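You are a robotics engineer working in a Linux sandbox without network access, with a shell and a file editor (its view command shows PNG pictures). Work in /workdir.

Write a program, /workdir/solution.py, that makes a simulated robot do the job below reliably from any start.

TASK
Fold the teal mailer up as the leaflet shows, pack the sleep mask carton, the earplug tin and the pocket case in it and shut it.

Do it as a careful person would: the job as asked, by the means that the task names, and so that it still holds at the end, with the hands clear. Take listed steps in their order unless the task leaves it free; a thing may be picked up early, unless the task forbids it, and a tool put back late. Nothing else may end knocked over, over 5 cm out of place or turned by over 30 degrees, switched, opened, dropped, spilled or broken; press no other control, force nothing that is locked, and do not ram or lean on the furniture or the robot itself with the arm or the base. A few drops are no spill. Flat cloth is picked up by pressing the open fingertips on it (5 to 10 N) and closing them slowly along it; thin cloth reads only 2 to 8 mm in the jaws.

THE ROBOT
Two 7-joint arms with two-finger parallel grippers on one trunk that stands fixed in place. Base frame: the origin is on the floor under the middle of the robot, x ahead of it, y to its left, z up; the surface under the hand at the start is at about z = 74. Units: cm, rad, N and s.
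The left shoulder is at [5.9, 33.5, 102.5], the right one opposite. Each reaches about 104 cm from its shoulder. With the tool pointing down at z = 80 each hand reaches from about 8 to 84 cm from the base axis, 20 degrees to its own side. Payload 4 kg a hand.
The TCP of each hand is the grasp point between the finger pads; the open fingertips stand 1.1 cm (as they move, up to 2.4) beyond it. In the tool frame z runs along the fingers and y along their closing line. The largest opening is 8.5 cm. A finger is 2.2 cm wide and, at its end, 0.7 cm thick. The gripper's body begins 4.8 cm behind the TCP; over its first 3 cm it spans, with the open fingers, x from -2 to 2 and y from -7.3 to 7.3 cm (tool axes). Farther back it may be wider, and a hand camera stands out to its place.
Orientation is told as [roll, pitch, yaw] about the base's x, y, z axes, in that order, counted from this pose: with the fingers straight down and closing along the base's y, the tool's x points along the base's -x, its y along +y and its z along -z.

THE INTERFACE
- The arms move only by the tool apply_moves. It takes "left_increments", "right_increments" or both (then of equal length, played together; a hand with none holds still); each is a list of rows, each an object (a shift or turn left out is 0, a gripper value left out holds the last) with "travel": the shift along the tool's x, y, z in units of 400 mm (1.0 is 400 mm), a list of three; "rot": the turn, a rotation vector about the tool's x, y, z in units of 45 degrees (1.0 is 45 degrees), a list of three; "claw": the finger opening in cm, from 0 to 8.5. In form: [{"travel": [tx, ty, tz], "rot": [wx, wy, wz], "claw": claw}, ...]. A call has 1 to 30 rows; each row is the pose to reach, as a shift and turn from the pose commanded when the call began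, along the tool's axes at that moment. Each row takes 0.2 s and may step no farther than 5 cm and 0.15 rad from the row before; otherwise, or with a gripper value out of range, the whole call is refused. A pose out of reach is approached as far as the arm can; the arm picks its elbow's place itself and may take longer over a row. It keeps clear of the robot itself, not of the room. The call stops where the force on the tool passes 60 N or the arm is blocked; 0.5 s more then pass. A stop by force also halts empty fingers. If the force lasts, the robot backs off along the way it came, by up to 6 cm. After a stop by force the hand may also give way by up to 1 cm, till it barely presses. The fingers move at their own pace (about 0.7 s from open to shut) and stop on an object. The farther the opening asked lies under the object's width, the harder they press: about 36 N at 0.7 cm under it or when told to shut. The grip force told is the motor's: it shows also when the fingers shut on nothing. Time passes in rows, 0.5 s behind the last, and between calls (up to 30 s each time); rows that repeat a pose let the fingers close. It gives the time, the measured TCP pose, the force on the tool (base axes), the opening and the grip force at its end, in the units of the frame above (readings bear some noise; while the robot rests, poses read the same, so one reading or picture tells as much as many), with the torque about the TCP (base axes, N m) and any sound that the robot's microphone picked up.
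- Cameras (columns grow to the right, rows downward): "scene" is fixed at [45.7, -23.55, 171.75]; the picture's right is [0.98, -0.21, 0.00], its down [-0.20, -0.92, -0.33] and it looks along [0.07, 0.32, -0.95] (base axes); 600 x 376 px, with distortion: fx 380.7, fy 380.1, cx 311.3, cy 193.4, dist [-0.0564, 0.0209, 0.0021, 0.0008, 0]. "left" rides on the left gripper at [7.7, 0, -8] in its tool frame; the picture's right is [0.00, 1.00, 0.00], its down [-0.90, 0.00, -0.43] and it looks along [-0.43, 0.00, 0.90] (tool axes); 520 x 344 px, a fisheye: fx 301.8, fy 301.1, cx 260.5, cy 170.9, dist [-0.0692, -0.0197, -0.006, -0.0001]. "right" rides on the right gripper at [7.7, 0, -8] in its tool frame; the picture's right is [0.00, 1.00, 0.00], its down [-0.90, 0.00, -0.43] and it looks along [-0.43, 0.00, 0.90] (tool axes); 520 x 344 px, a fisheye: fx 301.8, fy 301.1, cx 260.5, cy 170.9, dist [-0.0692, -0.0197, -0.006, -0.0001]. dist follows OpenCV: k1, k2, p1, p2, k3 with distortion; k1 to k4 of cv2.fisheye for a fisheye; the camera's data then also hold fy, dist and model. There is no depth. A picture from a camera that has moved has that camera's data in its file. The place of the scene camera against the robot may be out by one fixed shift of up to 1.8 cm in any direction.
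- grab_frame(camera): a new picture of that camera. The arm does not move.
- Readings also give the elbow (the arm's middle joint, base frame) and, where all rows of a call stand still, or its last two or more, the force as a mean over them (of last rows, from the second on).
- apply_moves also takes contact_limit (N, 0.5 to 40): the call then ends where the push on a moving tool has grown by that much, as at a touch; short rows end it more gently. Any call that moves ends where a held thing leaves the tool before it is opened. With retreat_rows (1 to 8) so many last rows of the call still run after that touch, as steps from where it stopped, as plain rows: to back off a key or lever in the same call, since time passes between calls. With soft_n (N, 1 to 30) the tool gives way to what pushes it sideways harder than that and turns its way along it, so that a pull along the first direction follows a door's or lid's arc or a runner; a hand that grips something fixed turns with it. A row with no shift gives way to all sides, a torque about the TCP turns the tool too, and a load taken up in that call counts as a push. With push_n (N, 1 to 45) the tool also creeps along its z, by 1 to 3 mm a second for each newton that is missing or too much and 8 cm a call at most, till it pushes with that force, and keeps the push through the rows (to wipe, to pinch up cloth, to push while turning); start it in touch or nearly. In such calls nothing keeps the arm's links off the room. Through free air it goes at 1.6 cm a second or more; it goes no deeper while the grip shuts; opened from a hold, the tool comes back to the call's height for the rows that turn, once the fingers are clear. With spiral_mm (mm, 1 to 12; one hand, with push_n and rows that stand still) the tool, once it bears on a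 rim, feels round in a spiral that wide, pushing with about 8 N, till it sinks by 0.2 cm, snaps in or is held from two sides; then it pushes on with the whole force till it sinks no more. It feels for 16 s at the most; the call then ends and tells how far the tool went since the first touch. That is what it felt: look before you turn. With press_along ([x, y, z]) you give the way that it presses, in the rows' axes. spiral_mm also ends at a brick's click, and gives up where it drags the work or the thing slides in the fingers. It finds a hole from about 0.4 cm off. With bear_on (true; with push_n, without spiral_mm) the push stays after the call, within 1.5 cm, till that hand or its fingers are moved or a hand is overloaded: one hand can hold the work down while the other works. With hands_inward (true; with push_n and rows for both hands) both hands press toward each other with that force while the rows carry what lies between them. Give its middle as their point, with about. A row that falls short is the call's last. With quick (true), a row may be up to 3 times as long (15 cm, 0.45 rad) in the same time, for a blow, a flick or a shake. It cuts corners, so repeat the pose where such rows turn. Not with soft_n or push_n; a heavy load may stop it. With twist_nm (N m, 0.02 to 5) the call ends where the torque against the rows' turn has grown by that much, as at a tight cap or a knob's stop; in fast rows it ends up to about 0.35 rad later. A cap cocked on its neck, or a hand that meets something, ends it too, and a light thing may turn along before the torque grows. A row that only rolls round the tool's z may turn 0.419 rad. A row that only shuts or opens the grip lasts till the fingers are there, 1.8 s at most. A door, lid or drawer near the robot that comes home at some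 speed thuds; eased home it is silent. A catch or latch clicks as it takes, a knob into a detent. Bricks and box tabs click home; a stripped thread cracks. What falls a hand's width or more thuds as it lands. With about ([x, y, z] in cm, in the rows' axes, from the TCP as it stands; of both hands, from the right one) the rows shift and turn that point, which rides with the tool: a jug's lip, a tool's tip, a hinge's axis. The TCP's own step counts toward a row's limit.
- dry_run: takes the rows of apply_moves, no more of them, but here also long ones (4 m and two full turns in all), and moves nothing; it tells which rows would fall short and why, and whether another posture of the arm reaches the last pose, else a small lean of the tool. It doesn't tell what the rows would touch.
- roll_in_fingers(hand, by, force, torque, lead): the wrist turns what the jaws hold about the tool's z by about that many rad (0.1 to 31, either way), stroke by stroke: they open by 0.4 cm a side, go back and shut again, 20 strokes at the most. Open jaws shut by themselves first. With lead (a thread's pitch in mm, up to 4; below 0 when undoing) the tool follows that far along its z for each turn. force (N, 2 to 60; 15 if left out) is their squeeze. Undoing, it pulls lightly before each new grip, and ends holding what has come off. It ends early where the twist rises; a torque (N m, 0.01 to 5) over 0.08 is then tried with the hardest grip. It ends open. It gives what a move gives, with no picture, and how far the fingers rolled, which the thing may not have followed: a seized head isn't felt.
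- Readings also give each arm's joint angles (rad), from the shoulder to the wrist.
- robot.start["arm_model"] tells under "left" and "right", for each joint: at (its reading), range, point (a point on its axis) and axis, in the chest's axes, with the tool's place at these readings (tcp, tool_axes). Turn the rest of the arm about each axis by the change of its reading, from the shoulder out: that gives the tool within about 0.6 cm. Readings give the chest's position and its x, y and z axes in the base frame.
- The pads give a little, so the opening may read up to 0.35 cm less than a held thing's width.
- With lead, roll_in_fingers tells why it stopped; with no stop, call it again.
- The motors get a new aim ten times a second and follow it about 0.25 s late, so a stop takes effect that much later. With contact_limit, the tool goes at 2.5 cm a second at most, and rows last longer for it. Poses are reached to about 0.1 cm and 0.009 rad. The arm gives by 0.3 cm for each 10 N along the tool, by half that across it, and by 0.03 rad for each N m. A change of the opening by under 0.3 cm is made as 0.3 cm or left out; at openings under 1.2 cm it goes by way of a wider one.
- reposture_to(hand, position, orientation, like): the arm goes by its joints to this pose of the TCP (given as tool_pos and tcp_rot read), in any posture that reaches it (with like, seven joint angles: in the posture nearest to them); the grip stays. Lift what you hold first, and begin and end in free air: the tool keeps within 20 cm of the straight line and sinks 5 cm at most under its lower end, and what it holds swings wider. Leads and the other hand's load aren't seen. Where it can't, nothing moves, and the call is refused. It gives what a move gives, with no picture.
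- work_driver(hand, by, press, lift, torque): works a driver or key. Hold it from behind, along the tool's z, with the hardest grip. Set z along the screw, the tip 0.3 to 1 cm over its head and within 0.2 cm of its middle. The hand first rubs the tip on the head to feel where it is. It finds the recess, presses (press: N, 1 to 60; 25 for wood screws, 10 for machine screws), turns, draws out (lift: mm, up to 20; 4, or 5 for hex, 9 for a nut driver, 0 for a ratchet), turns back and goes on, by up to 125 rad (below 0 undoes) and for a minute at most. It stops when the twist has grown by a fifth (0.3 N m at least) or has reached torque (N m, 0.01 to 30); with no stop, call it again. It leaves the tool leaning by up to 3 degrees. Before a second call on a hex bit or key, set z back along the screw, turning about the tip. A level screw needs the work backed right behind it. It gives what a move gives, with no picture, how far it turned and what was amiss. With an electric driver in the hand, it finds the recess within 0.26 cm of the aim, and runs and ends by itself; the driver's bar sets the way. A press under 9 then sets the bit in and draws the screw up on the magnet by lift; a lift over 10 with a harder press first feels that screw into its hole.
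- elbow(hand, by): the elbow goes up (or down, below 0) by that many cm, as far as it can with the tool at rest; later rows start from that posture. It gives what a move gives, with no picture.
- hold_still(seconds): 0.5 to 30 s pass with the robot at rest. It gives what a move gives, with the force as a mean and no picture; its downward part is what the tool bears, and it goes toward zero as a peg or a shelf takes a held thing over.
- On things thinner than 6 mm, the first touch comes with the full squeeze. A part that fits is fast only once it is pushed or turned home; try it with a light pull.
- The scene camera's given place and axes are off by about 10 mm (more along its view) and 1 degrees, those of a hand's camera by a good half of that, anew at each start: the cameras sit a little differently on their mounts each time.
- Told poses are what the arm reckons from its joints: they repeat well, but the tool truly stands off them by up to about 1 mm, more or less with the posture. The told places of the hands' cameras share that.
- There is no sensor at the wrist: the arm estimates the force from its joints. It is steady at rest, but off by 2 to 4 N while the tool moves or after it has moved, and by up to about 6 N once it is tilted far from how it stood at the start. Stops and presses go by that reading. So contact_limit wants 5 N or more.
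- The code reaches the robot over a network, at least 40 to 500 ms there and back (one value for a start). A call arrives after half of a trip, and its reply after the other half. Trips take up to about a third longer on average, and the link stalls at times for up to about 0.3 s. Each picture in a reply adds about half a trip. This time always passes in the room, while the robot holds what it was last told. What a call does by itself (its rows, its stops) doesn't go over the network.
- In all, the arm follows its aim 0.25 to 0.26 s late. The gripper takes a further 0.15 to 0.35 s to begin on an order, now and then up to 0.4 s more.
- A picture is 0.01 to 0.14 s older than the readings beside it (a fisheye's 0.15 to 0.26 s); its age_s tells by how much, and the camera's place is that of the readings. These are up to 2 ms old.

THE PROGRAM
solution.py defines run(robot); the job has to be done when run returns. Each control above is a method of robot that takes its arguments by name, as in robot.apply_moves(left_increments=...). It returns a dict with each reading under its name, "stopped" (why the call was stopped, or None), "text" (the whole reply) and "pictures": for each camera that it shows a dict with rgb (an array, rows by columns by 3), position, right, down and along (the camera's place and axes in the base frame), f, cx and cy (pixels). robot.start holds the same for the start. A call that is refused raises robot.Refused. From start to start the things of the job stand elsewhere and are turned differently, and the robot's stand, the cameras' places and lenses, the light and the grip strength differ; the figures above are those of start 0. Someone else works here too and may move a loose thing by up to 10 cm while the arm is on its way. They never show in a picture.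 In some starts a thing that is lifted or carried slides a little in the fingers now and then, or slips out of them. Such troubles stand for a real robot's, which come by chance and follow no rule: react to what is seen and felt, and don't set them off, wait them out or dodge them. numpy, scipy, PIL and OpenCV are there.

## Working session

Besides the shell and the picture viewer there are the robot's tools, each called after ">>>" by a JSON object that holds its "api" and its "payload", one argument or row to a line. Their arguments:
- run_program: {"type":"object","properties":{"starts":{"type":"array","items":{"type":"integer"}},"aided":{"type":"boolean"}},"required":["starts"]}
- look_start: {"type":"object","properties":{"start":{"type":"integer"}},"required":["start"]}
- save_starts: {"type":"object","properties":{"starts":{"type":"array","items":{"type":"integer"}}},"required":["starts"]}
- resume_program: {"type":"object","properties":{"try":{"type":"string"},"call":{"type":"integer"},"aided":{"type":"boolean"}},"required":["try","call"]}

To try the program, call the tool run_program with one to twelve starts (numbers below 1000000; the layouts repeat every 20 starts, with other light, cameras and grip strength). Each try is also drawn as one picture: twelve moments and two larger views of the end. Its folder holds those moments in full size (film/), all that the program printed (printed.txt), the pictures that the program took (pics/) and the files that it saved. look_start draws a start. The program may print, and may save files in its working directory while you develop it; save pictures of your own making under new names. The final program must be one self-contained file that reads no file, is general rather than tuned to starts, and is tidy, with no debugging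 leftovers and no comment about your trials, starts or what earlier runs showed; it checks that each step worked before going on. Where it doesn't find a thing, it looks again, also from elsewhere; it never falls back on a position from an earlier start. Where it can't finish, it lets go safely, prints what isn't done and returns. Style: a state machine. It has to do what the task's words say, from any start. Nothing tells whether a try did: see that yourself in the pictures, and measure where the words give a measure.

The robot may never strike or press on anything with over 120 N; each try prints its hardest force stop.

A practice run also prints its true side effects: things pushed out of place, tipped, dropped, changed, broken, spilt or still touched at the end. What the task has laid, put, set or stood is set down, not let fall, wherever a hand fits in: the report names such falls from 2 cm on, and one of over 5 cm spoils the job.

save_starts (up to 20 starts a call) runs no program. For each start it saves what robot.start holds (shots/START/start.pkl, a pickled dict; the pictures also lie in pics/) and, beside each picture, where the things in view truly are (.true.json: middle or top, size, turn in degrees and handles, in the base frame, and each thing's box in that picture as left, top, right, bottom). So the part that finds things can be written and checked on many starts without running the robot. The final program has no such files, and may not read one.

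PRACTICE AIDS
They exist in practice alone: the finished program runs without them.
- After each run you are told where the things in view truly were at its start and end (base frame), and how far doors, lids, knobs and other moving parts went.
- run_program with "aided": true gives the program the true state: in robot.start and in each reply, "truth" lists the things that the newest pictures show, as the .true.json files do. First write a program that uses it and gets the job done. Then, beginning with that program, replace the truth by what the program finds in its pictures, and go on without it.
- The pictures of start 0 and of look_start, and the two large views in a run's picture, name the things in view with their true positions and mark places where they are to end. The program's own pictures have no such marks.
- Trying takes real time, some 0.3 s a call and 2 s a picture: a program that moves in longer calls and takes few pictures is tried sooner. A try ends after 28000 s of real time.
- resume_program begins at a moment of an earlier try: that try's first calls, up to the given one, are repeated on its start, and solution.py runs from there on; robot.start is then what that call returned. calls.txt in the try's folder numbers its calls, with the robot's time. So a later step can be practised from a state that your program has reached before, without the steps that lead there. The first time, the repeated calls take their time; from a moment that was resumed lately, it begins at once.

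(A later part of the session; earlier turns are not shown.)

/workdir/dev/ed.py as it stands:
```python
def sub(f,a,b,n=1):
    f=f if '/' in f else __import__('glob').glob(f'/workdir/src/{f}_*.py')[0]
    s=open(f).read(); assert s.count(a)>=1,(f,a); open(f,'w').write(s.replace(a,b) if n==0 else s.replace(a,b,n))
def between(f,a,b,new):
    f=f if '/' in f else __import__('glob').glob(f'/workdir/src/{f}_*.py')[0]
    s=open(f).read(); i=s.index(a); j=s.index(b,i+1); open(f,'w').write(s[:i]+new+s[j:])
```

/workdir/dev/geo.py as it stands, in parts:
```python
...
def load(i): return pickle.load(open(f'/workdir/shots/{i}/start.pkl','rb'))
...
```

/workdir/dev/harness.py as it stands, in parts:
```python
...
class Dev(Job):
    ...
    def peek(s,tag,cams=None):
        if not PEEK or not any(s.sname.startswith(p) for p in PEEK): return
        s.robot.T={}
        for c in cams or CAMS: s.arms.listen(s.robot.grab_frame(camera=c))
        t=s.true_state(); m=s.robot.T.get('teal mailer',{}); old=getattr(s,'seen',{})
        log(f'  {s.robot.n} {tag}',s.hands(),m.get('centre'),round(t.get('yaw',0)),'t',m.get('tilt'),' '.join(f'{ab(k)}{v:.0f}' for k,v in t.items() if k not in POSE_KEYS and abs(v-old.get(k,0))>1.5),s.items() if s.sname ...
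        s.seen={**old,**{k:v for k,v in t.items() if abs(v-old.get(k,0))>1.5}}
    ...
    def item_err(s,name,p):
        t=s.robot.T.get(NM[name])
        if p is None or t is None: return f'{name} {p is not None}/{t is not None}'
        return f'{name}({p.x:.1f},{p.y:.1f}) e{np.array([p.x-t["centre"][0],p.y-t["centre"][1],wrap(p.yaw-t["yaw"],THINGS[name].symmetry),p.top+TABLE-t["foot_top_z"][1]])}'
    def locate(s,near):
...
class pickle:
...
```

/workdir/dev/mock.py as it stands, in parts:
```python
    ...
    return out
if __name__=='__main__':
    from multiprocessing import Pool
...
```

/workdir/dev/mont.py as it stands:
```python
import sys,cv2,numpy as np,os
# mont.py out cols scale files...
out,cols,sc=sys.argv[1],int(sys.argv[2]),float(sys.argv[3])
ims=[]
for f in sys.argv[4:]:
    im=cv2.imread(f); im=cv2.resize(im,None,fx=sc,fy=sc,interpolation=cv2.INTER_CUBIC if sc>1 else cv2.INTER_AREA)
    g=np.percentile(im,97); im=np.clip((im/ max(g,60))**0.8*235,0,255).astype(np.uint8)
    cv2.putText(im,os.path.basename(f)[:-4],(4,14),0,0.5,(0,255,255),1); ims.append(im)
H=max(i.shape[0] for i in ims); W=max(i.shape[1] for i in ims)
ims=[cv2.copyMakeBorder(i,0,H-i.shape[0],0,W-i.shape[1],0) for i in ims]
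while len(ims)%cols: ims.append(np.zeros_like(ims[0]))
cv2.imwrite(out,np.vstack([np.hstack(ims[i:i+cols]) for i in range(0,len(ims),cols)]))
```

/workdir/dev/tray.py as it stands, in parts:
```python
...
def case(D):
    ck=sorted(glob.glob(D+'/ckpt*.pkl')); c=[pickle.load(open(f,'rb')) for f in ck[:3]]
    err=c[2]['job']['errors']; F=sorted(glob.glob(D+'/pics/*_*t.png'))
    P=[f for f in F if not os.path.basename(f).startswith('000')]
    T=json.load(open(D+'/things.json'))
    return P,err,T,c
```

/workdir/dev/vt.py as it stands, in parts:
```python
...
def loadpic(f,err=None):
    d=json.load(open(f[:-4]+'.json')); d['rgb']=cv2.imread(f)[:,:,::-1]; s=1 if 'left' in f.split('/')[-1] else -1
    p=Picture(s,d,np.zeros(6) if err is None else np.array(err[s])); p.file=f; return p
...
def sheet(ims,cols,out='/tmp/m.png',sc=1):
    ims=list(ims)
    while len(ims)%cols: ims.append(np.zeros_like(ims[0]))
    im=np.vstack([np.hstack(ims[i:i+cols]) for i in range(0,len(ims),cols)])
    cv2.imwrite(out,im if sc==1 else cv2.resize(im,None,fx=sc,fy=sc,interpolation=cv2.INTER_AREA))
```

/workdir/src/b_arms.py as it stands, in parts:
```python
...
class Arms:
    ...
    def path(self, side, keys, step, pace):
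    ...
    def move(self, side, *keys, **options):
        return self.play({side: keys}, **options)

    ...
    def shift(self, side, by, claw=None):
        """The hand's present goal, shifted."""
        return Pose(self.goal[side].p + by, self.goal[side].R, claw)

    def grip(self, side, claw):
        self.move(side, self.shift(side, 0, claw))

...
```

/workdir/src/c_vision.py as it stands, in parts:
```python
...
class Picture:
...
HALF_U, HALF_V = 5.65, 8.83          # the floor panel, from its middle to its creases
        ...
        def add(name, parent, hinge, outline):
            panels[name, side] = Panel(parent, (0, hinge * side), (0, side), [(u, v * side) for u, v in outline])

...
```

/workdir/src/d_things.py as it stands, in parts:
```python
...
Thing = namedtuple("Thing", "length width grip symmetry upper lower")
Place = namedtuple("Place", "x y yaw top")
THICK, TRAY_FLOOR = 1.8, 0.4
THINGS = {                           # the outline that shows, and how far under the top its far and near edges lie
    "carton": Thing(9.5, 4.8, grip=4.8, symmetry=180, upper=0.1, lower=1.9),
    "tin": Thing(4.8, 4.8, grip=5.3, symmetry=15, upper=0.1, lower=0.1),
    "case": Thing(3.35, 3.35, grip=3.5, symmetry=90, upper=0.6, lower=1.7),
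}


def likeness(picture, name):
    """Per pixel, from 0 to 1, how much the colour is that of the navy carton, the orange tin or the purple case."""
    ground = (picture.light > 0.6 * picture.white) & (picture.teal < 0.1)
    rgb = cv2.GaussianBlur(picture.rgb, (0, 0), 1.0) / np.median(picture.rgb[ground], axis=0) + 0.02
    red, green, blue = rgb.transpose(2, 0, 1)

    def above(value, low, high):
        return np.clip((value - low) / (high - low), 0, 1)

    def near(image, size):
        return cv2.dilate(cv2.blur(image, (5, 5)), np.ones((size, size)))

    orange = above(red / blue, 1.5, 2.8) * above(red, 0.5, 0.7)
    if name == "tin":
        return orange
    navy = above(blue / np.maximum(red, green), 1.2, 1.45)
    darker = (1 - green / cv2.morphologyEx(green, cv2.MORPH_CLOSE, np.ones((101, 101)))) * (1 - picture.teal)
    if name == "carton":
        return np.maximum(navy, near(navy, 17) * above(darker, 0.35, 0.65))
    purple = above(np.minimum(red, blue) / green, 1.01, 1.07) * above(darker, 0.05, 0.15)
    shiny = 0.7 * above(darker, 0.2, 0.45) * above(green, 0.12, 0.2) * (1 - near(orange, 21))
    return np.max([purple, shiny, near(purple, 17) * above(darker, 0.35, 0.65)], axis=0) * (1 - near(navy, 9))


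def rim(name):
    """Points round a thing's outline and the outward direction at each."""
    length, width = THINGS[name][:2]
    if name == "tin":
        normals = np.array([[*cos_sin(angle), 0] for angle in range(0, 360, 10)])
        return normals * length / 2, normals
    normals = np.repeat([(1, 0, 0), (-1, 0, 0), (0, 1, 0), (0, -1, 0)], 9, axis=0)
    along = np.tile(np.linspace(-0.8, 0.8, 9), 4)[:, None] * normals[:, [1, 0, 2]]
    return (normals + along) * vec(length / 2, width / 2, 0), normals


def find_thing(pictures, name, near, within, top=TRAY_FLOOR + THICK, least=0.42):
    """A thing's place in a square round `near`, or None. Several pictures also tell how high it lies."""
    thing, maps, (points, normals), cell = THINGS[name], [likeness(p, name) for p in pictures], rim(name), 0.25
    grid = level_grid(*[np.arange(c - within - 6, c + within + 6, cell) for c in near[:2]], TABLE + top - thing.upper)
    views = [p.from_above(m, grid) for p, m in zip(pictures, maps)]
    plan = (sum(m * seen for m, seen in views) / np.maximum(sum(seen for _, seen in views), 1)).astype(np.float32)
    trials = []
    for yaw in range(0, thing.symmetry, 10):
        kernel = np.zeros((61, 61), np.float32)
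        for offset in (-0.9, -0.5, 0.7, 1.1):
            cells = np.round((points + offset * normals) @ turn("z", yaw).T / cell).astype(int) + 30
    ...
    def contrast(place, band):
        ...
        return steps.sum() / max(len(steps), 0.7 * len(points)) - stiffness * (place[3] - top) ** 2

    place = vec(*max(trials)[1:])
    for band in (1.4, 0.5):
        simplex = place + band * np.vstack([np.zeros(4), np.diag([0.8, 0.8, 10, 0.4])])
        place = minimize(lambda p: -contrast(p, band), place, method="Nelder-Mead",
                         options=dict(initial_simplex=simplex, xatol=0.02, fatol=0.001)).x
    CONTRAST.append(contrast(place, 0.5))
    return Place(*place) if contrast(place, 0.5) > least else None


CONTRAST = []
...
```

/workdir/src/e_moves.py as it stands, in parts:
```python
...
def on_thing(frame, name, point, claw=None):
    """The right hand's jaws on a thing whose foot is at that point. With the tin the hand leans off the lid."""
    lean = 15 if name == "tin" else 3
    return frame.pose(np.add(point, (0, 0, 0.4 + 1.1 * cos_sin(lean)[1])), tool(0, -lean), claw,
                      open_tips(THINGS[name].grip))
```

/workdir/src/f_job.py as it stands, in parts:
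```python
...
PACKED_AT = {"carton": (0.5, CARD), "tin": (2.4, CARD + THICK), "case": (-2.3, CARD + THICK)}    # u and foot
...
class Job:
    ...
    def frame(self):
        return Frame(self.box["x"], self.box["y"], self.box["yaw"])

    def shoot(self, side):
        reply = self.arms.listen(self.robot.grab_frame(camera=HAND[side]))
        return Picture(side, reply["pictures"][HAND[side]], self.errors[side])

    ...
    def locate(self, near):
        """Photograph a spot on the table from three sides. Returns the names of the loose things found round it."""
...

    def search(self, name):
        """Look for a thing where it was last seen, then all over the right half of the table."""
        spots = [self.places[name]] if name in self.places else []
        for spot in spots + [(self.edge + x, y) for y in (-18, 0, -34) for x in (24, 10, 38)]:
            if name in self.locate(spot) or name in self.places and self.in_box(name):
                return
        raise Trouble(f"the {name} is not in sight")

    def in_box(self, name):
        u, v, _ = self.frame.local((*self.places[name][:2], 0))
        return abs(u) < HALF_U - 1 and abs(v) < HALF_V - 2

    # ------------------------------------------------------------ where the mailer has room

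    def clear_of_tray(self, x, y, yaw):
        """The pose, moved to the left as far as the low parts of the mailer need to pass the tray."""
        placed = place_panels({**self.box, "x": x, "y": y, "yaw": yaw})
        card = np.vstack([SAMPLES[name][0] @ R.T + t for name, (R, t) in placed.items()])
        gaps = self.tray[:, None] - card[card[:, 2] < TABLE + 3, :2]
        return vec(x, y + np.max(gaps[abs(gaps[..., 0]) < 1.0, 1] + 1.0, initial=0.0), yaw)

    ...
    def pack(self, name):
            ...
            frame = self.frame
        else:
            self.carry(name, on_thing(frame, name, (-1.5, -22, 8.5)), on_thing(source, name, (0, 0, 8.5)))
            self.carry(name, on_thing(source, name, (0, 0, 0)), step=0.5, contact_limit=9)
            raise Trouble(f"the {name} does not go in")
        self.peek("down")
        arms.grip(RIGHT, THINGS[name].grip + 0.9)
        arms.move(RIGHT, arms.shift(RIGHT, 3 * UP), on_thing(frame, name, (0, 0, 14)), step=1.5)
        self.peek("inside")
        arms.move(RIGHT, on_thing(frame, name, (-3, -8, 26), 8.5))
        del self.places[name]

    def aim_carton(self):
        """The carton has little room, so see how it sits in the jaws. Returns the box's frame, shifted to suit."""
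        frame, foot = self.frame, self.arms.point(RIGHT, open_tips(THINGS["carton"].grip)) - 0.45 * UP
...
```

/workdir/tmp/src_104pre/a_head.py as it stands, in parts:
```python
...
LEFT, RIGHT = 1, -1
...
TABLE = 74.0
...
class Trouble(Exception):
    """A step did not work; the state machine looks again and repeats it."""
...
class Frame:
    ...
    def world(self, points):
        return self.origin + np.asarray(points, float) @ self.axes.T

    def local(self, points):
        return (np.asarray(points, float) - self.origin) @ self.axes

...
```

View /workdir/tmp/m.png

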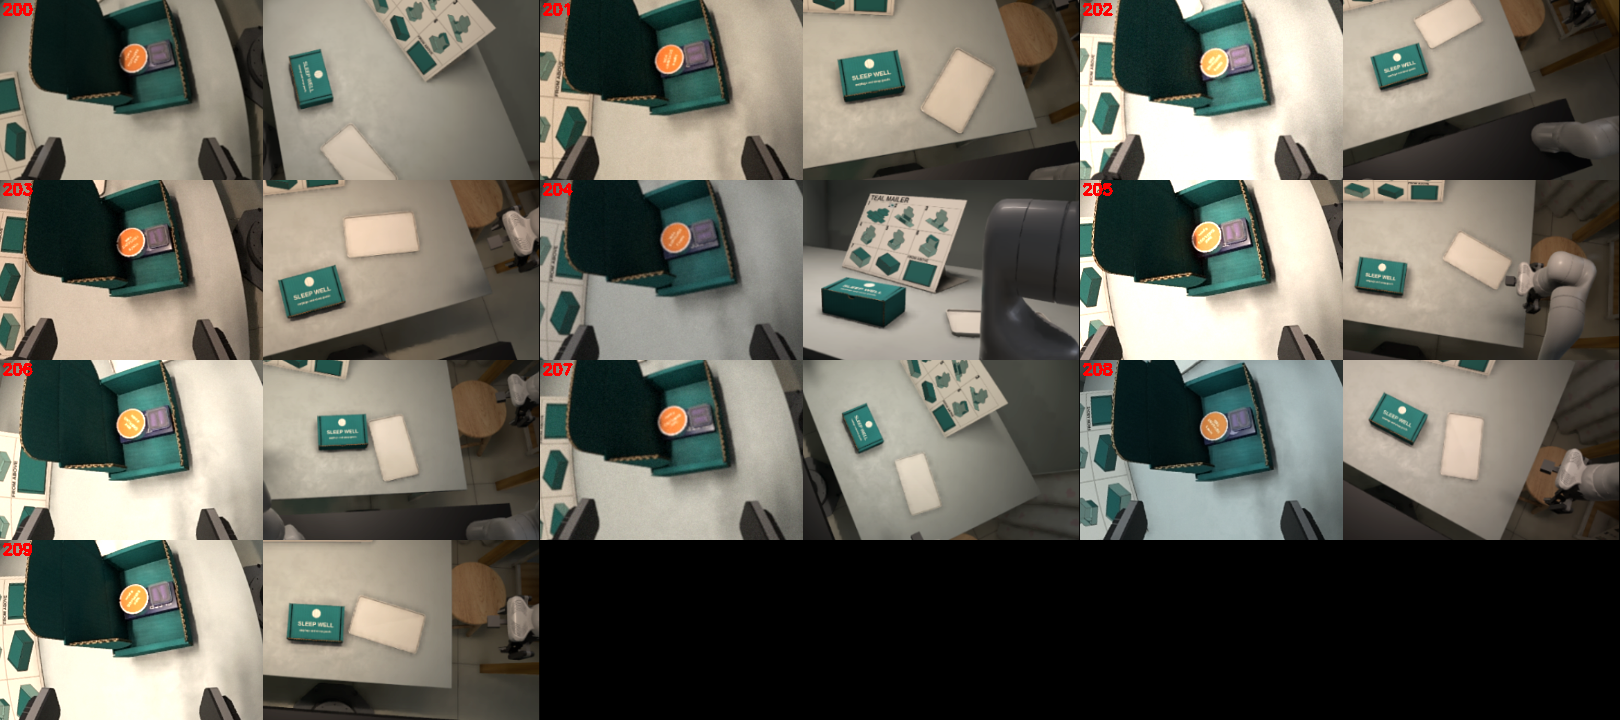

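```bash
cd /workdir && ls runs | head -5; ls runs/003*/pics | grep png | tr '\n' ' '; ls tmp | grep -i leaf
```

```text
002_start0
003_start0
004_start11
005_start11
006_start11
000_left.png 000_right.png 000_scene.png 004_left.png 007_left.png 009_left.png 011_left.png 014_left.png 017_left.png 020_left.png 022_left.png 024_left.png 
```

```bash
cd /workdir && R=runs/003_start0/pics; python3 dev/mont.py tmp/m.png 3 0.8 $R/004_left.png $R/007_left.png $R/009_left.png $R/011_left.png $R/014_left.png $R/017_left.png $R/020_left.png $R/022_left.png $R/024_left.png
```

```text
(no output)
```

View /workdir/tmp/m.png

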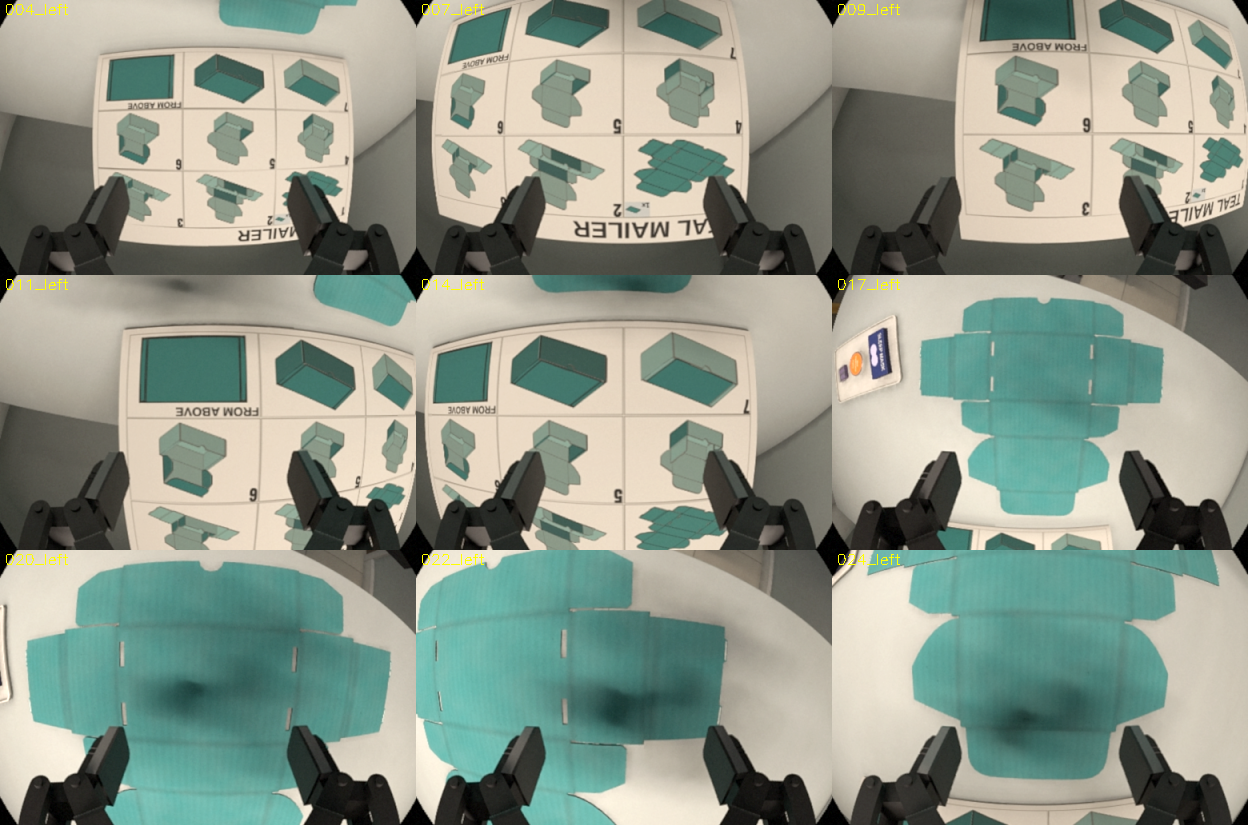

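```bash
cd /workdir && python3 - <<'EOF'
import cv2,numpy as np
R='runs/003_start0/pics/'
a=cv2.imread(R+'007_left.png')[::-1,::-1]; b=cv2.imread(R+'009_left.png')[::-1,::-1]
a=cv2.resize(a[60:340,100:520],None,fx=3,fy=3,interpolation=cv2.INTER_CUBIC)
cv2.imwrite('tmp/m.png',a)
EOF
```

```text
(no output)
```

View /workdir/tmp/m.png

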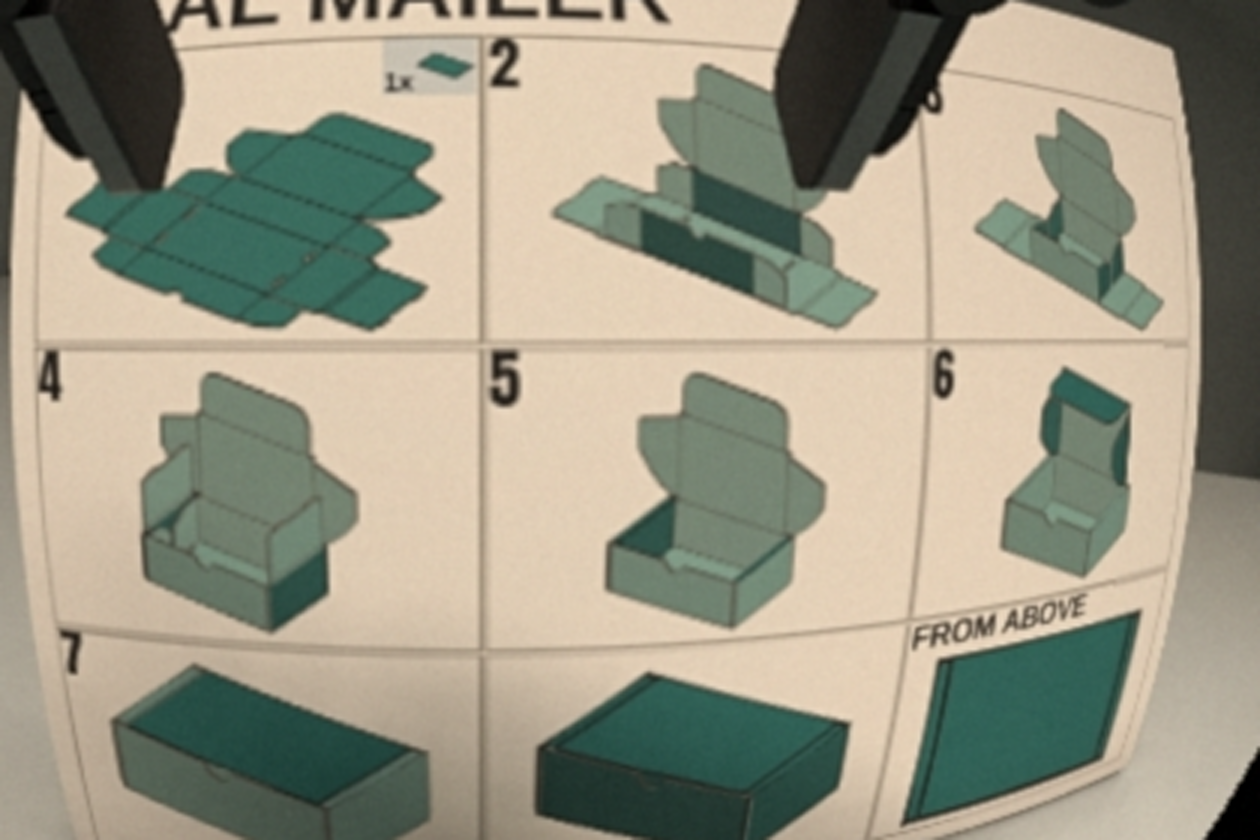

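```bash
cd /workdir && grep -H "== pack" runs/103_*/log.txt | sed 's/runs.//; s/.log.txt//' | awk '{printf "%s %s; ", $1,$4} NR%3==0{print ""}'; python3 - <<'EOF'
import sys; sys.path.insert(0,'dev')
from ed import *
sub('f','''        self.peek("inside")
        arms.move(RIGHT, on_thing(frame, name, (-3, -8, 26), 8.5))
''','''        self.peek("inside")
        self.places[name] = place = Place(*frame.world((u, 0, 0))[:2], frame.yaw, foot + THICK)
        if not find_thing([self.shoot(RIGHT)], name, place, 3, place.top):
            raise Trouble(f"the {name} is not seen in the box")
        arms.move(RIGHT, on_thing(frame, name, (-3, -8, 26), 8.5))
''')
EOF
cat > dev/x_drop.py <<'EOF'
_ft=find_thing
def find_thing(pictures,name,near,within,top=TRAY_FLOOR+THICK,least=0.42):
    r=_ft(pictures,name,near,within,top,least)
    if within==3 or within==18 and DEV[0].sname=='pack':
        s=DEV[0]; log('   find',name,within,[p.n for p in pictures],round(CONTRAST[-1],2),s.item_err(name,r))
        pickle.dump(dict(pics=[(p.n,p.side) for p in pictures],name=name,near=tuple(near),within=within,top=top,errors=dict(s.errors),truth=s.robot.T.get(NM[name]),box=dict(s.box)),open(f'find{s.robot.n:04d}{name}.pkl','wb'))
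    return r
DEV=[None]
class Dev(Dev):
    def step(s,*a):
        DEV[0]=s; return super().step(*a)
    def carry(s,name,*poses,**o):
        done=s.__dict__.setdefault('dropped',set())
        if o.get('step')==3 and name in DROP and name not in done:
            done.add(name); frame=s.frame; v=DROP[name]; e=0 if name=='carton' else PACKED_AT[name][0]
            s.arms.move(RIGHT,*poses[:2],on_thing(frame,name,(np.interp(v,(-10,0),(-1.5,e)),v,8.5)),step=3,carrying=True)
            s.arms.grip(RIGHT,8); s.arms.grip(RIGHT,THINGS[name].grip-0.8); s.peek('dropped',('right','scene'))
            return super().carry(name,s.arms.shift(RIGHT,0))
        return super().carry(name,*poses,**o)
EOF
dev/mk "PEEK=['pack']; STOP=None; HALT=False; TRUTH=False; CAMS=('scene',); DROP={'tin':-7.3,'case':-7.0}" dev/x_drop.py
```

```text
103_start122:278 ('carton',); 103_start122:303 ('tin',); 103_start122:326 ('case',); 
103_start124:277 ('carton',); 103_start124:302 ('tin',); 103_start124:325 ('case',); 
103_start125:297 ('carton',); 103_start125:321 ('tin',); 103_start125:344 ('case',); 
103_start126:270 ('carton',); 103_start126:303 ('tin',); 103_start126:326 ('case',); 
103_start127:334 ('carton',); 103_start127:358 ('tin',); 103_start127:381 ('case',); 
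103_start129:314 ('carton',); 103_start129:347 ('tin',); 103_start129:370 ('case',); 
103_start130:292 ('carton',); 103_start130:316 ('tin',); 103_start130:348 ('case',); 
103_start132:285 ('carton',); 103_start132:309 ('tin',); 103_start132:341 ('case',); 
103_start138:277 ('carton',); 103_start138:301 ('tin',); 103_start138:324 ('case',); 
103_start139:274 ('carton',); 103_start139:298 ('tin',); 103_start139:322 ('tin',); 
103_start139:351 ('case',); 
```

>>> {"api": "resume_program", "payload": {
  "try": "103_start122",
  "call": 278,
  "aided": true
}}

```text
start 122: the program ran to its end; ended at 1329 s after 403 calls; force stops 0; side effects: order tin was dropped, not set down; earplug tin was let fall 5 cm into its place; picture: runs/105_start122/film.png
truly, at the start (base frame, cm): teal mailer middle [36.8, 25.8, 74.1], turned -103.0 degrees; sleep mask carton middle [59.2, -20.6, 75.3], turned -166.0 degrees; teal mailer inside top [37.2, 25.7, 74.3], turned -103.0 degrees; earplug tin middle [57.6, -13.2, 75.3], turned -178.0 degrees; pocket case middle [55.7, -6.5, 75.3], turned -162.0 degrees; order tray middle [57.7, -13.7, 74.5], turned -168.0 degrees; teal mailer left back ear middle [47.7, 34.5, 74.1], turned to 0.0 degrees (shut 90.0, open 0.0); teal mailer left lid wing middle [56.1, 31.5, 74.1], turned to 0.0 degrees (shut 90.0, open 0.0); teal mailer left outer wall middle [39.5, 37.5, 74.1], turned to -0.0 degrees (shut 90.0, open 0.0); teal mailer left wall top middle [40.3, 40.8, 74.1], turned to 0.0 degrees (shut 90.0, open 0.0); teal mailer back wall middle [45.4, 23.8, 74.1], turned to -0.0 degrees (shut 90.0, open 0.0); teal mailer left inner wall middle [41.1, 44.2, 74.1], turned to 0.0 degrees (shut 90.0, open 0.0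); teal mailer lid middle [53.8, 21.8, 74.1], turned to -0.0 degrees (shut 90.0, open 0.0); teal mailer left front ear middle [30.8, 38.5, 74.1], turned to -0.0 degrees (shut 90.0, open 0.0); teal mailer tuck flap middle [61.8, 19.9, 74.1], turned to -0.0 degrees (shut 90.0, open 0.0); teal mailer right lid wing middle [51.5, 12.0, 74.1], turned to 0.0 degrees (shut 90.0, open 0.0)
truly, at the end (base frame, cm): teal mailer middle [45.0, 10.0, 74.1], turned -90.0 degrees; sleep mask carton middle [45.5, 10.2, 75.2], turned 0.0 degrees; teal mailer inside top [45.4, 10.0, 74.3], turned -90.0 degrees; earplug tin middle [44.2, 6.4, 76.3], turned 156.0 degrees; pocket case middle [55.7, -6.5, 75.3], turned -162.0 degrees; teal mailer left lid wing middle [50.7, 20.0, 86.0], turned to 0.1 degrees (shut 90.0, open 0.0); teal mailer left wall top middle [45.0, 18.5, 80.4], turned to 93.0 degrees (shut 90.0, open 0.0); order tray middle [57.7, -13.7, 74.5], turned -168.0 degrees; teal mailer left outer wall middle [45.0, 18.9, 77.3], turned to 89.6 degrees (shut 90.0, open 0.0); teal mailer left inner wall middle [45.0, 18.1, 77.3], turned to 86.3 degrees (shut 90.0, open 0.0); teal mailer tuck flap middle [50.9, 10.0, 94.2], turned to -0.0 degrees (shut 90.0, open 0.0); teal mailer right lid wing middle [50.8, 0.0, 86.0], turned to 1.1 degrees (shut 90.0, open 0.0); teal mailer lid middle [50.8, 10.0, 85.9], turned to 0.1 degrees (shut 90.0, open 0.0)
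truly, parts that move: teal mailer left back ear turns from 90 (shut) to 0 (open) degrees: 0 at the start, -19.2 to 157.2 on the way, 89.5 at the end; teal mailer left lid wing turns from 90 (shut) to 0 (open) degrees: 0 at the start, 0 to 0.1 on the way, 0.1 at the end; teal mailer left outer wall turns from 90 (shut) to 0 (open) degrees: -0 at the start, -0.1 to 90.4 on the way, 89.6 at the end; teal mailer left wall top turns from 90 (shut) to 0 (open) degrees: 0 at the start, -0.5 to 99.4 on the way, 93 at the end; teal mailer back wall turns from 90 (shut) to 0 (open) degrees: -0 at the start, -0 to 147.4 on the way, 89.4 at the end; teal mailer left inner wall turns from 90 (shut) to 0 (open) degrees: 0 at the start, 0 to 109.5 on the way, 86.3 at the end; teal mailer lid turns from 90 (shut) to 0 (open) degrees: -0 at the start, -0 to 7.5 on the way, 0.1 at the end; teal mailer left front ear turns from 90 (shut) to 0 (open) degrees: -0 at the start, -64.5 to 152.3 on the way, 89.5 at the end
pack: the tin is not in the jaws
pack: the tin is not in sight
pack: the tin is not in sight
pack: the tin is not in sight
pack: the tin is not in sight
Not done: pack, pack, fold_wing, fold_wing, shut_lid
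```

```bash
cd /workdir && cut -c1-220 runs/105_start122/log.txt | head -40; ls runs/105_start122/pics | grep png | tr '\n' ' ' | cut -c1-700
```

```text
resume /workdir/runs/103_start122/ckpt0278.pkl 0.0
278 == pack ('carton',) try0 t=627
   find carton 18 [285, 287, 289] 0.68 carton(59.2,-20.7) e[ 0.  -0.1 -0.4 -0.3]
   find tin 18 [285, 287, 289] 0.61 tin(57.6,-13.3) e[-0.  -0.1  5.4 -0.1]
   find case 18 [285, 287, 289] 0.78 case(55.7,-6.4) e[ 0.   0.1  1.1 -0.2]
  289 locate carton(59.2,-20.7) e[ 0.  -0.1 -0.4 -0.3] tin(57.6,-13.3) e[-0.  -0.1  5.4 -0.1] case(55.7,-6.4) e[ 0.   0.1  1.1 -0.2] [68. 61. 78.]
  296 picked |r[ 14.2 -30.6   3.3] F[-1. -2.  1.] o4.76 [69.]
  299 over |r[0.1 0.  8.8] F[-2.  1. -2.] o4.76 [45.0, 10.0, 74.1] 0 t 0  carton[-0.1  0.   9.4]t0 tin[ 12.7 -23.2   1.3]t0 case[ 10.8 -16.5   1.3]t0
  302 down |r[0.7 0.1 0.6] F[-2.  1.  3.] o4.76 [45.0, 10.0, 74.1] 0 t 0  carton[0.5 0.  1.2]t0 tin[ 12.7 -23.2   1.3]t0 case[ 10.8 -16.5   1.3]t0
  305 inside |r[ 0.1 -0.1 14.3] F[-1.  1.  1.] o5.76 [45.0, 10.0, 74.1] 0 t 0  carton[0.5 0.  1.2]t0 tin[ 12.7 -23.2   1.3]t0 case[ 10.8 -16.5   1.3]t0
   find carton 3 [306] 0.49 carton(46.8,10.1) e[ 1.3 -0.   1.9 -0.1]
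307 == pack ('tin',) try0 t=676
   find tin 18 [314, 316, 318] 0.73 tin(57.5,-13.3) e[-0.1 -0.1  1.9 -0.1]
   find case 18 [314, 316, 318] 0.72 case(55.7,-6.5) e[-0.   0.   0.6 -0.1]
  318 locate tin(57.5,-13.3) e[-0.1 -0.1  1.9 -0.1] case(55.7,-6.5) e[-0.   0.   0.6 -0.1] [73. 72.]
  325 picked |r[ 12.8 -23.6   3.2] F[ 0.  1. -0.] o5.28 [77.]
  330 dropped |r[-0.6 -7.4  8.6] F[-2. -0. -0.] o4.56 [45.0, 10.0, 74.1] 0 t 0  carton[0.5 0.1 1.2]t0 tin[-0.8 -3.7  2.3]t151 case[ 10.8 -16.5   1.3]t0
  TROUBLE 331 the tin is not in the jaws ['pack:1331', 'carry:1582', 'carry:1294'] |r[-0.6 -7.4  8.6] F[-2. -0. -0.] o4.56
337 == pack ('tin',) try1 t=722
  346 look [45.  10.1 -0.3] err [ 0.   0.1 -0.3] sup 0.77 
   find tin 18 [350, 352, 354] 0.0 tin False/True
   find case 18 [350, 352, 354] 0.52 case(55.8,-6.6) e[ 0.1 -0.1  1.4 -0.3]
  354 locate case(55.8,-6.6) e[ 0.1 -0.1  1.4 -0.3] [ 0. 52.]
   find tin 18 [357, 359, 361] 0.01 tin False/True
   find case 18 [357, 359, 361] 0.69 case(55.7,-6.5) e[-0.  -0.   4.5 -0.1]
  361 locate case(55.7,-6.5) e[-0.  -0.   4.5 -0.1] [ 1. 69.]
   find tin 18 [364, 366, 368] 0.02 tin False/True
   find case 18 [364, 366, 368] 0.24 case False/True
  368 locate [ 2. 24.]
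   find tin 18 [371, 373, 375] 0.01 tin False/True
   find case 18 [371, 373, 375] 0.81 case(55.7,-6.4) e[0.  0.1 1.  0. ]
  375 locate case(55.7,-6.4) e[0.  0.1 1.  0. ] [ 1. 81.]
   find tin 18 [378, 380, 382] 0.0 tin False/True
   find case 18 [378, 380, 382] 0.5 case(55.7,-6.5) e[-0.   0.   0.9 -0.1]
  382 locate case(55.7,-6.5) e[-0.   0.   0.9 -0.1] [ 0. 50.]
   find tin 18 [385, 387, 389] 0.0 tin False/True
   find case 18 [385, 387, 389] 0.26 case False/True
  389 locate [ 0. 26.]
   find tin 18 [392, 394, 396] 0.0 tin False/True
   find case 18 [392, 394, 396] 0.64 case(55.6,-6.4) e[-0.1  0.1  3.7 -0.1]
328_right.png 330_right.png 332_right.png 335_right.png 343_scene.png 344_right.png 346_scene.png 349_scene.png 350_right.png 358_right.png 360_right.png 362_right.png 365_right.png 373_right.png 374_scene.png 386_left.png 387_right.png 389_left.png 390_right.png 394_right.png 396_right.png 398_right.png 402_right.png 404_right.png 406_right.png 409_right.png 411_right.png 413_right.png 416_right.png 418_right.png 420_right.png 423_right.png 426_right.png 428_right.png 431_right.png 433_right.png 435_right.png 438_right.png 440_right.png 442_right.png 445_right.png 447_right.png 450_right.png 453_right.png 455_right.png 457_right.png 460_right.png 462_right.png 464_right.png 476_left.png 477
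```

```bash
cd /workdir && R=runs/105_start122/pics; python3 dev/mont.py tmp/m.png 3 0.8 $R/350_right.png $R/373_right.png $R/387_right.png $R/394_right.png $R/396_right.png $R/398_right.png
```

```text
(no output)
```

View /workdir/tmp/m.png

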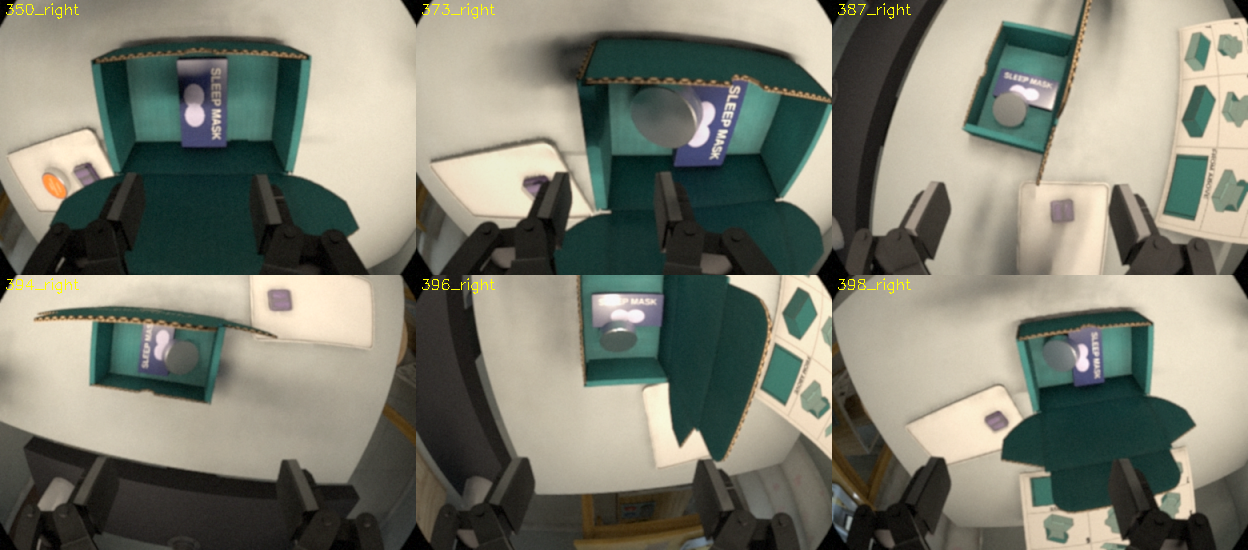

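```bash
cd /workdir && ls dev; ls runs/105_start122 | tr '\n' ' ' | cut -c1-600; echo; grep -l "pkl" dev/*.py tmp/*.py; grep -c grab_frame runs/105_start122/calls.txt; ls runs/105_start122/pics/*.png | wc -l; head -3 runs/105_start122/calls.txt; cat dev/looks.py 2>/dev/null | head -40
```

```text
ed.py
ends.py
exp.py
feas.py
final
geo.py
harness.py
kin.py
lg
lib0.py
lib1.py
looks.py
mk
mock.py
mock_things.py
mont.py
rect.py
sum
survey.py
t1.py
t2.py
t3.py
t4.py
t_side.py
tray.py
vt.py
x_base.py
x_drop.py
calls.txt ckpt0278.pkl ckpt0307.pkl ckpt0337.pkl ckpt0423.pkl ckpt0509.pkl ckpt0595.pkl film film.png find0289carton.pkl find0289case.pkl find0289tin.pkl find0306carton.pkl find0318case.pkl find0318tin.pkl find0354case.pkl find0354tin.pkl find0361case.pkl find0361tin.pkl find0368case.pkl find0368tin.pkl find0375case.pkl find0375tin.pkl find0382case.pkl find0382tin.pkl find0389case.pkl find0389tin.pkl find0396case.pkl find0396tin.pkl find0403case.pkl find0403tin.pkl find0410case.pkl find0410tin.pkl find0417case.pkl find0417tin.pkl find0440case.pkl find0440tin.pkl find0447case.pkl find0447tin.pk

dev/geo.py
dev/harness.py
dev/looks.py
dev/tray.py
dev/x_drop.py
tmp/ov.py
tmp/scoop.py
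tmp/x119.py
tmp/x_lock.py
tmp/x_pre.py
203
151
1 3.7 s apply_moves
2 9.9 s reposture_to
3 10.7 s reposture_to
exec(open('/workdir/dev/vt.py').read())
import pickle,os
def ab(k): return k[:2].upper() if isinstance(k,str) else HAND[k[1]][0]+''.join(w[0] for w in k[0].split())
def records(pat):
    for f in sorted(glob.glob(f'/workdir/runs/{pat}/look*.pkl')):
        r=pickle.load(open(f,'rb')); r['file']=f; yield r
def pics(r):
    D=os.path.dirname(r['file']); calls=[l.split() for l in open(D+'/calls.txt') if l[0].isdigit()]
    F=[f for f in sorted(glob.glob(D+'/pics/*.png')) if not os.path.basename(f).startswith('000')]
    G=[int(c[0]) for c in calls if c[-1]=='grab_frame']
    assert len(F)==len(G),(len(F),len(G),D)
    return [loadpic(F[G.index(n)],r['errors']) for n,s in r['pics']]
```

```bash
cd /workdir && cat dev/vt.py | head -30; cat > dev/finds.py <<'EOF'
exec(open('/workdir/dev/vt.py').read())
import pickle,os,sys
def recs(pat):
    for f in sorted(glob.glob(f'/workdir/runs/{pat}/find*.pkl')):
        r=pickle.load(open(f,'rb')); r['file']=f; yield r
def pics(r):
    D=os.path.dirname(r['file']); calls=[l.split() for l in open(D+'/calls.txt') if l[0].isdigit()]
    F=[f for f in sorted(glob.glob(D+'/pics/*.png')) if not os.path.basename(f).startswith('000')]
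    G=[int(c[0]) for c in calls if c[-1]=='grab_frame']
    return [loadpic(F[G.index(n)-len(G)],r['errors']) for n,s in r['pics']]
def report(r):
    P=pics(r); CONTRAST.clear(); p=find_thing(P,r['name'],r['near'],r['within'],r['top'],least=-9); t=r['truth']
    e=np.round([p.x-t['centre'][0],p.y-t['centre'][1],p.top+TABLE-t['foot_top_z'][1]],1) if t else None
    return f"{r['file'][14:]} w{r['within']} c{CONTRAST[-1]:.2f} e{e} tilt{t and t['tilt']}"
if __name__=='__main__':
    for r in list(recs(sys.argv[1]))[:int(sys.argv[2]) if len(sys.argv)>2 else 999]: print(report(r))
EOF
python3 dev/finds.py 105_start122 12; cat dev/tray.py | head -40
```

```text
import sys,glob,json,time
exec(''.join(open(f'/workdir/src/{f}.py').read() for f in ('a_head','b_arms','c_vision')))
np.set_printoptions(precision=2,suppress=True,linewidth=200)
def loadpic(f,err=None):
    d=json.load(open(f[:-4]+'.json')); d['rgb']=cv2.imread(f)[:,:,::-1]; s=1 if 'left' in f.split('/')[-1] else -1
    p=Picture(s,d,np.zeros(6) if err is None else np.array(err[s])); p.file=f; return p
def draw(p,state,edges=True):
    im=np.clip((p.rgb[:,:,::-1]/p.white)**0.8*215,0,255).astype('u1').copy(); pl=place_panels(state)
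    for n,(R,t) in pl.items():
        P=outline_samples(n,0.35)[0]@R.T+t; v=~hidden(P,p.position,pl)
        for q in p.project(P[v]): cv2.circle(im,(int(round(q[0])),int(round(q[1]))),0,(0,0,255),-1)
    if edges:
        for n,face,px,ac,found in match_edges(p,pl,3):
            for q,f in zip(px,found): cv2.circle(im,(int(round(q[0])),int(round(q[1]))),1,(0,255,255) if f else (255,0,255),-1)
    cv2.putText(im,p.file.split('/')[-1][:-4],(4,14),0,0.5,(0,255,255),1)
    return im
def sheet(ims,cols,out='/tmp/m.png',sc=1):
    ims=list(ims)
    while len(ims)%cols: ims.append(np.zeros_like(ims[0]))
    im=np.vstack([np.hstack(ims[i:i+cols]) for i in range(0,len(ims),cols)])
    cv2.imwrite(out,im if sc==1 else cv2.resize(im,None,fx=sc,fy=sc,interpolation=cv2.INTER_AREA))
exec(open('/workdir/dev/vt.py').read())
exec(open('/workdir/src/d_things.py').read())
import pickle,os
class U(pickle.Unpickler):
    def find_class(s,m,n):
        return super().find_class(m,n)
def case(D):
    ck=sorted(glob.glob(D+'/ckpt*.pkl')); c=[pickle.load(open(f,'rb')) for f in ck[:3]]
    err=c[2]['job']['errors']; F=sorted(glob.glob(D+'/pics/*_*t.png'))
    P=[f for f in F if not os.path.basename(f).startswith('000')]
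    T=json.load(open(D+'/things.json'))
    return P,err,T,cTraceback (most recent call last):
  File "/workdir/dev/finds.py", line 16, in <module>
    for r in list(recs(sys.argv[1]))[:int(sys.argv[2]) if len(sys.argv)>2 else 999]: print(report(r))
                                                                                           ~~~~~~^^^
  File "/workdir/dev/finds.py", line 12, in report
    P=pics(r); CONTRAST.clear(); p=find_thing(P,r['name'],r['near'],r['within'],r['top'],least=-9); t=r['truth']
               ^^^^^^^^
NameError: name 'CONTRAST' is not defined
```

```bash
cd /workdir && sed -i "1a exec(open('/workdir/src/d_things.py').read())" dev/finds.py && python3 - <<'EOF'
import sys; sys.path.insert(0,'dev')
from ed import *
sub('d','''    "case": Thing(3.35, 3.35, grip=3.5, symmetry=90, upper=0.6, lower=1.7),
}
''','''    "case": Thing(3.35, 3.35, grip=3.5, symmetry=90, upper=0.6, lower=1.7),
}
SHAPES = {**THINGS, "overturned tin": Thing(5.3, 5.3, grip=5.3, symmetry=15, upper=0.1, lower=1.8)}
''')
sub('d','''    """Per pixel, from 0 to 1, how much the colour is that of the navy carton, the orange tin or the purple case."""
''','''    """Per pixel, 0 to 1: the navy of the carton, the orange of the tin or its grey underside, the case's purple."""
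''')
sub('d','''    darker = (1 - green /''','''    if name == "overturned tin":
        return above(rgb.min(axis=2) / rgb.max(axis=2), 0.55, 0.75) * above(green, 0.85, 0.65) * above(green, 0.08, 0.14)
    darker = (1 - green /''')
sub('d','''    length, width = THINGS[name][:2]
    if name == "tin":''','''    length, width, _, symmetry = SHAPES[name][:4]
    if symmetry < 90:''')
sub('d','''= THINGS[name], [likeness''','''= SHAPES[name], [likeness''')
sub('d','''    return Place(*place) if contrast(place, 0.5) > least else None
''','''    if contrast(place, 0.5) > least:
        return Place(*place)
    return find_thing(pictures, "overturned tin", near, within, top) if name == "tin" else None
''')
EOF
cat > tmp/ft.py <<'EOF'
__name__='x'
exec(open('/workdir/dev/finds.py').read())
R=[r for r in recs('105_start122') if r['name']=='tin'][:10]
for r in R:
    r['name']='overturned tin'; print(report(r))
P=pics(R[1]); sheet([np.hstack([np.clip(p.rgb[:,:,::-1],0,255).astype('u1'),cv2.cvtColor((likeness(p,'overturned tin')*255).astype('u1'),8)]) for p in P],1,'/workdir/tmp/m.png',0.8)
EOF
python3 tmp/ft.py
```

```text
105_start122/find0289tin.pkl w18 c0.21 e[-2.1  7.7 -0. ] tilt0
105_start122/find0318tin.pkl w18 c0.21 e[-1.3  7.7 -0.5] tilt0
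105_start122/find0354tin.pkl w18 c0.40 e[-0.1  0.  -2.3] tilt151
105_start122/find0361tin.pkl w18 c0.17 e[ 12.4 -12.4  -2.8] tilt151
105_start122/find0368tin.pkl w18 c0.16 e[ -3.3 -44.5  -2.6] tilt151
105_start122/find0375tin.pkl w18 c0.25 e[ 12.2 -11.7  -2.8] tilt151
105_start122/find0382tin.pkl w18 c0.43 e[-0.   0.1 -1.8] tilt151
105_start122/find0389tin.pkl w18 c0.24 e[ 1.2 -0.6 -2.1] tilt151
105_start122/find0396tin.pkl w18 c0.21 e[ 12.3 -13.   -3.5] tilt151
105_start122/find0403tin.pkl w18 c0.12 e[  0.4 -45.2  -3.3] tilt151
```

View /workdir/tmp/m.png

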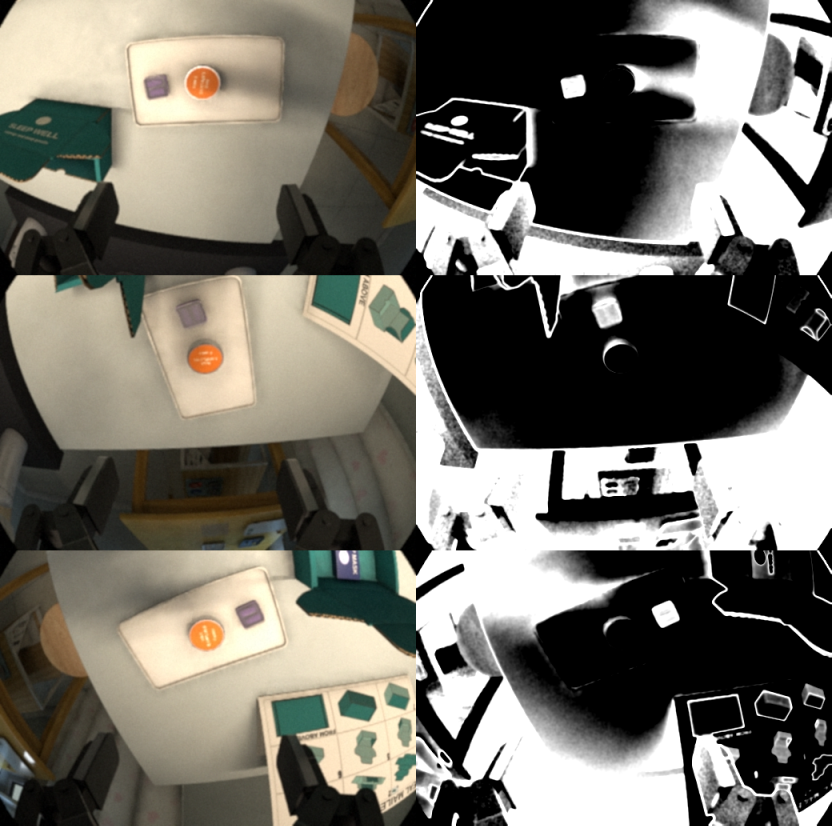

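```bash
cd /workdir && python3 - <<'EOF'
import sys; sys.path.insert(0,'dev')
from ed import *
between('d','''    if name == "overturned tin":''','''    darker = (1 - green /''','')
sub('d','''    purple = above(''','''    if name == "overturned tin":
        return above(rgb.min(axis=2) / rgb.max(axis=2), 0.55, 0.75) * above(darker, 0.12, 0.3) * above(green, 0.08, 0.14)
    purple = above(''')
between('f','''    def search(self, name):''','''    # ------------------------------------------------------------ where the mailer has room''','''    def search(self, name):
        """Look for a thing where it was last seen, then all over the right half of the table.

        One that was let go over the box and does not lie round it is inside, even if it does not show there.
        """
        spots = [self.places[name]] if name in self.places else []
        for spot in spots + [(self.edge + x, y) for y in (-18, 0, -34) for x in (24, 10, 38)]:
            if name in self.locate(spot) or name in self.places and self.in_box(name):
                return
        raise Trouble(f"the {name} is not in sight")

    def in_box(self, name):
        u, v, _ = self.frame.local((*self.places[name][:2], 0))
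        return abs(u) < HALF_U and abs(v) < HALF_V + 0.5

''')
sub('f','place, 3, place.top):','place, 3, place.top, least=0.25):')
EOF
python3 tmp/ft.py; dev/mk "PEEK=['pack']; STOP=None; HALT=False; TRUTH=False; CAMS=('scene',); DROP={'tin':-9.7,'case':-14.0}" dev/x_drop.py
```

```text
105_start122/find0289tin.pkl w18 c0.27 e[-2.6  7.1 -0.7] tilt0
105_start122/find0318tin.pkl w18 c0.28 e[-2.5  6.9 -0.9] tilt0
105_start122/find0354tin.pkl w18 c0.49 e[-0.1  0.1 -2.2] tilt151
105_start122/find0361tin.pkl w18 c0.26 e[ 11.7 -12.6  -4.1] tilt151
105_start122/find0368tin.pkl w18 c0.19 e[ 2.8 -8.3 -3. ] tilt151
105_start122/find0375tin.pkl w18 c0.31 e[ 12.1 -12.3  -2.9] tilt151
105_start122/find0382tin.pkl w18 c0.51 e[-0.   0.1 -1.8] tilt151
105_start122/find0389tin.pkl w18 c0.39 e[ 0.1 -0.1 -2.1] tilt151
105_start122/find0396tin.pkl w18 c0.24 e[ 12.2 -13.   -3.3] tilt151
105_start122/find0403tin.pkl w18 c0.15 e[  9.3 -45.2  -2.4] tilt151
```

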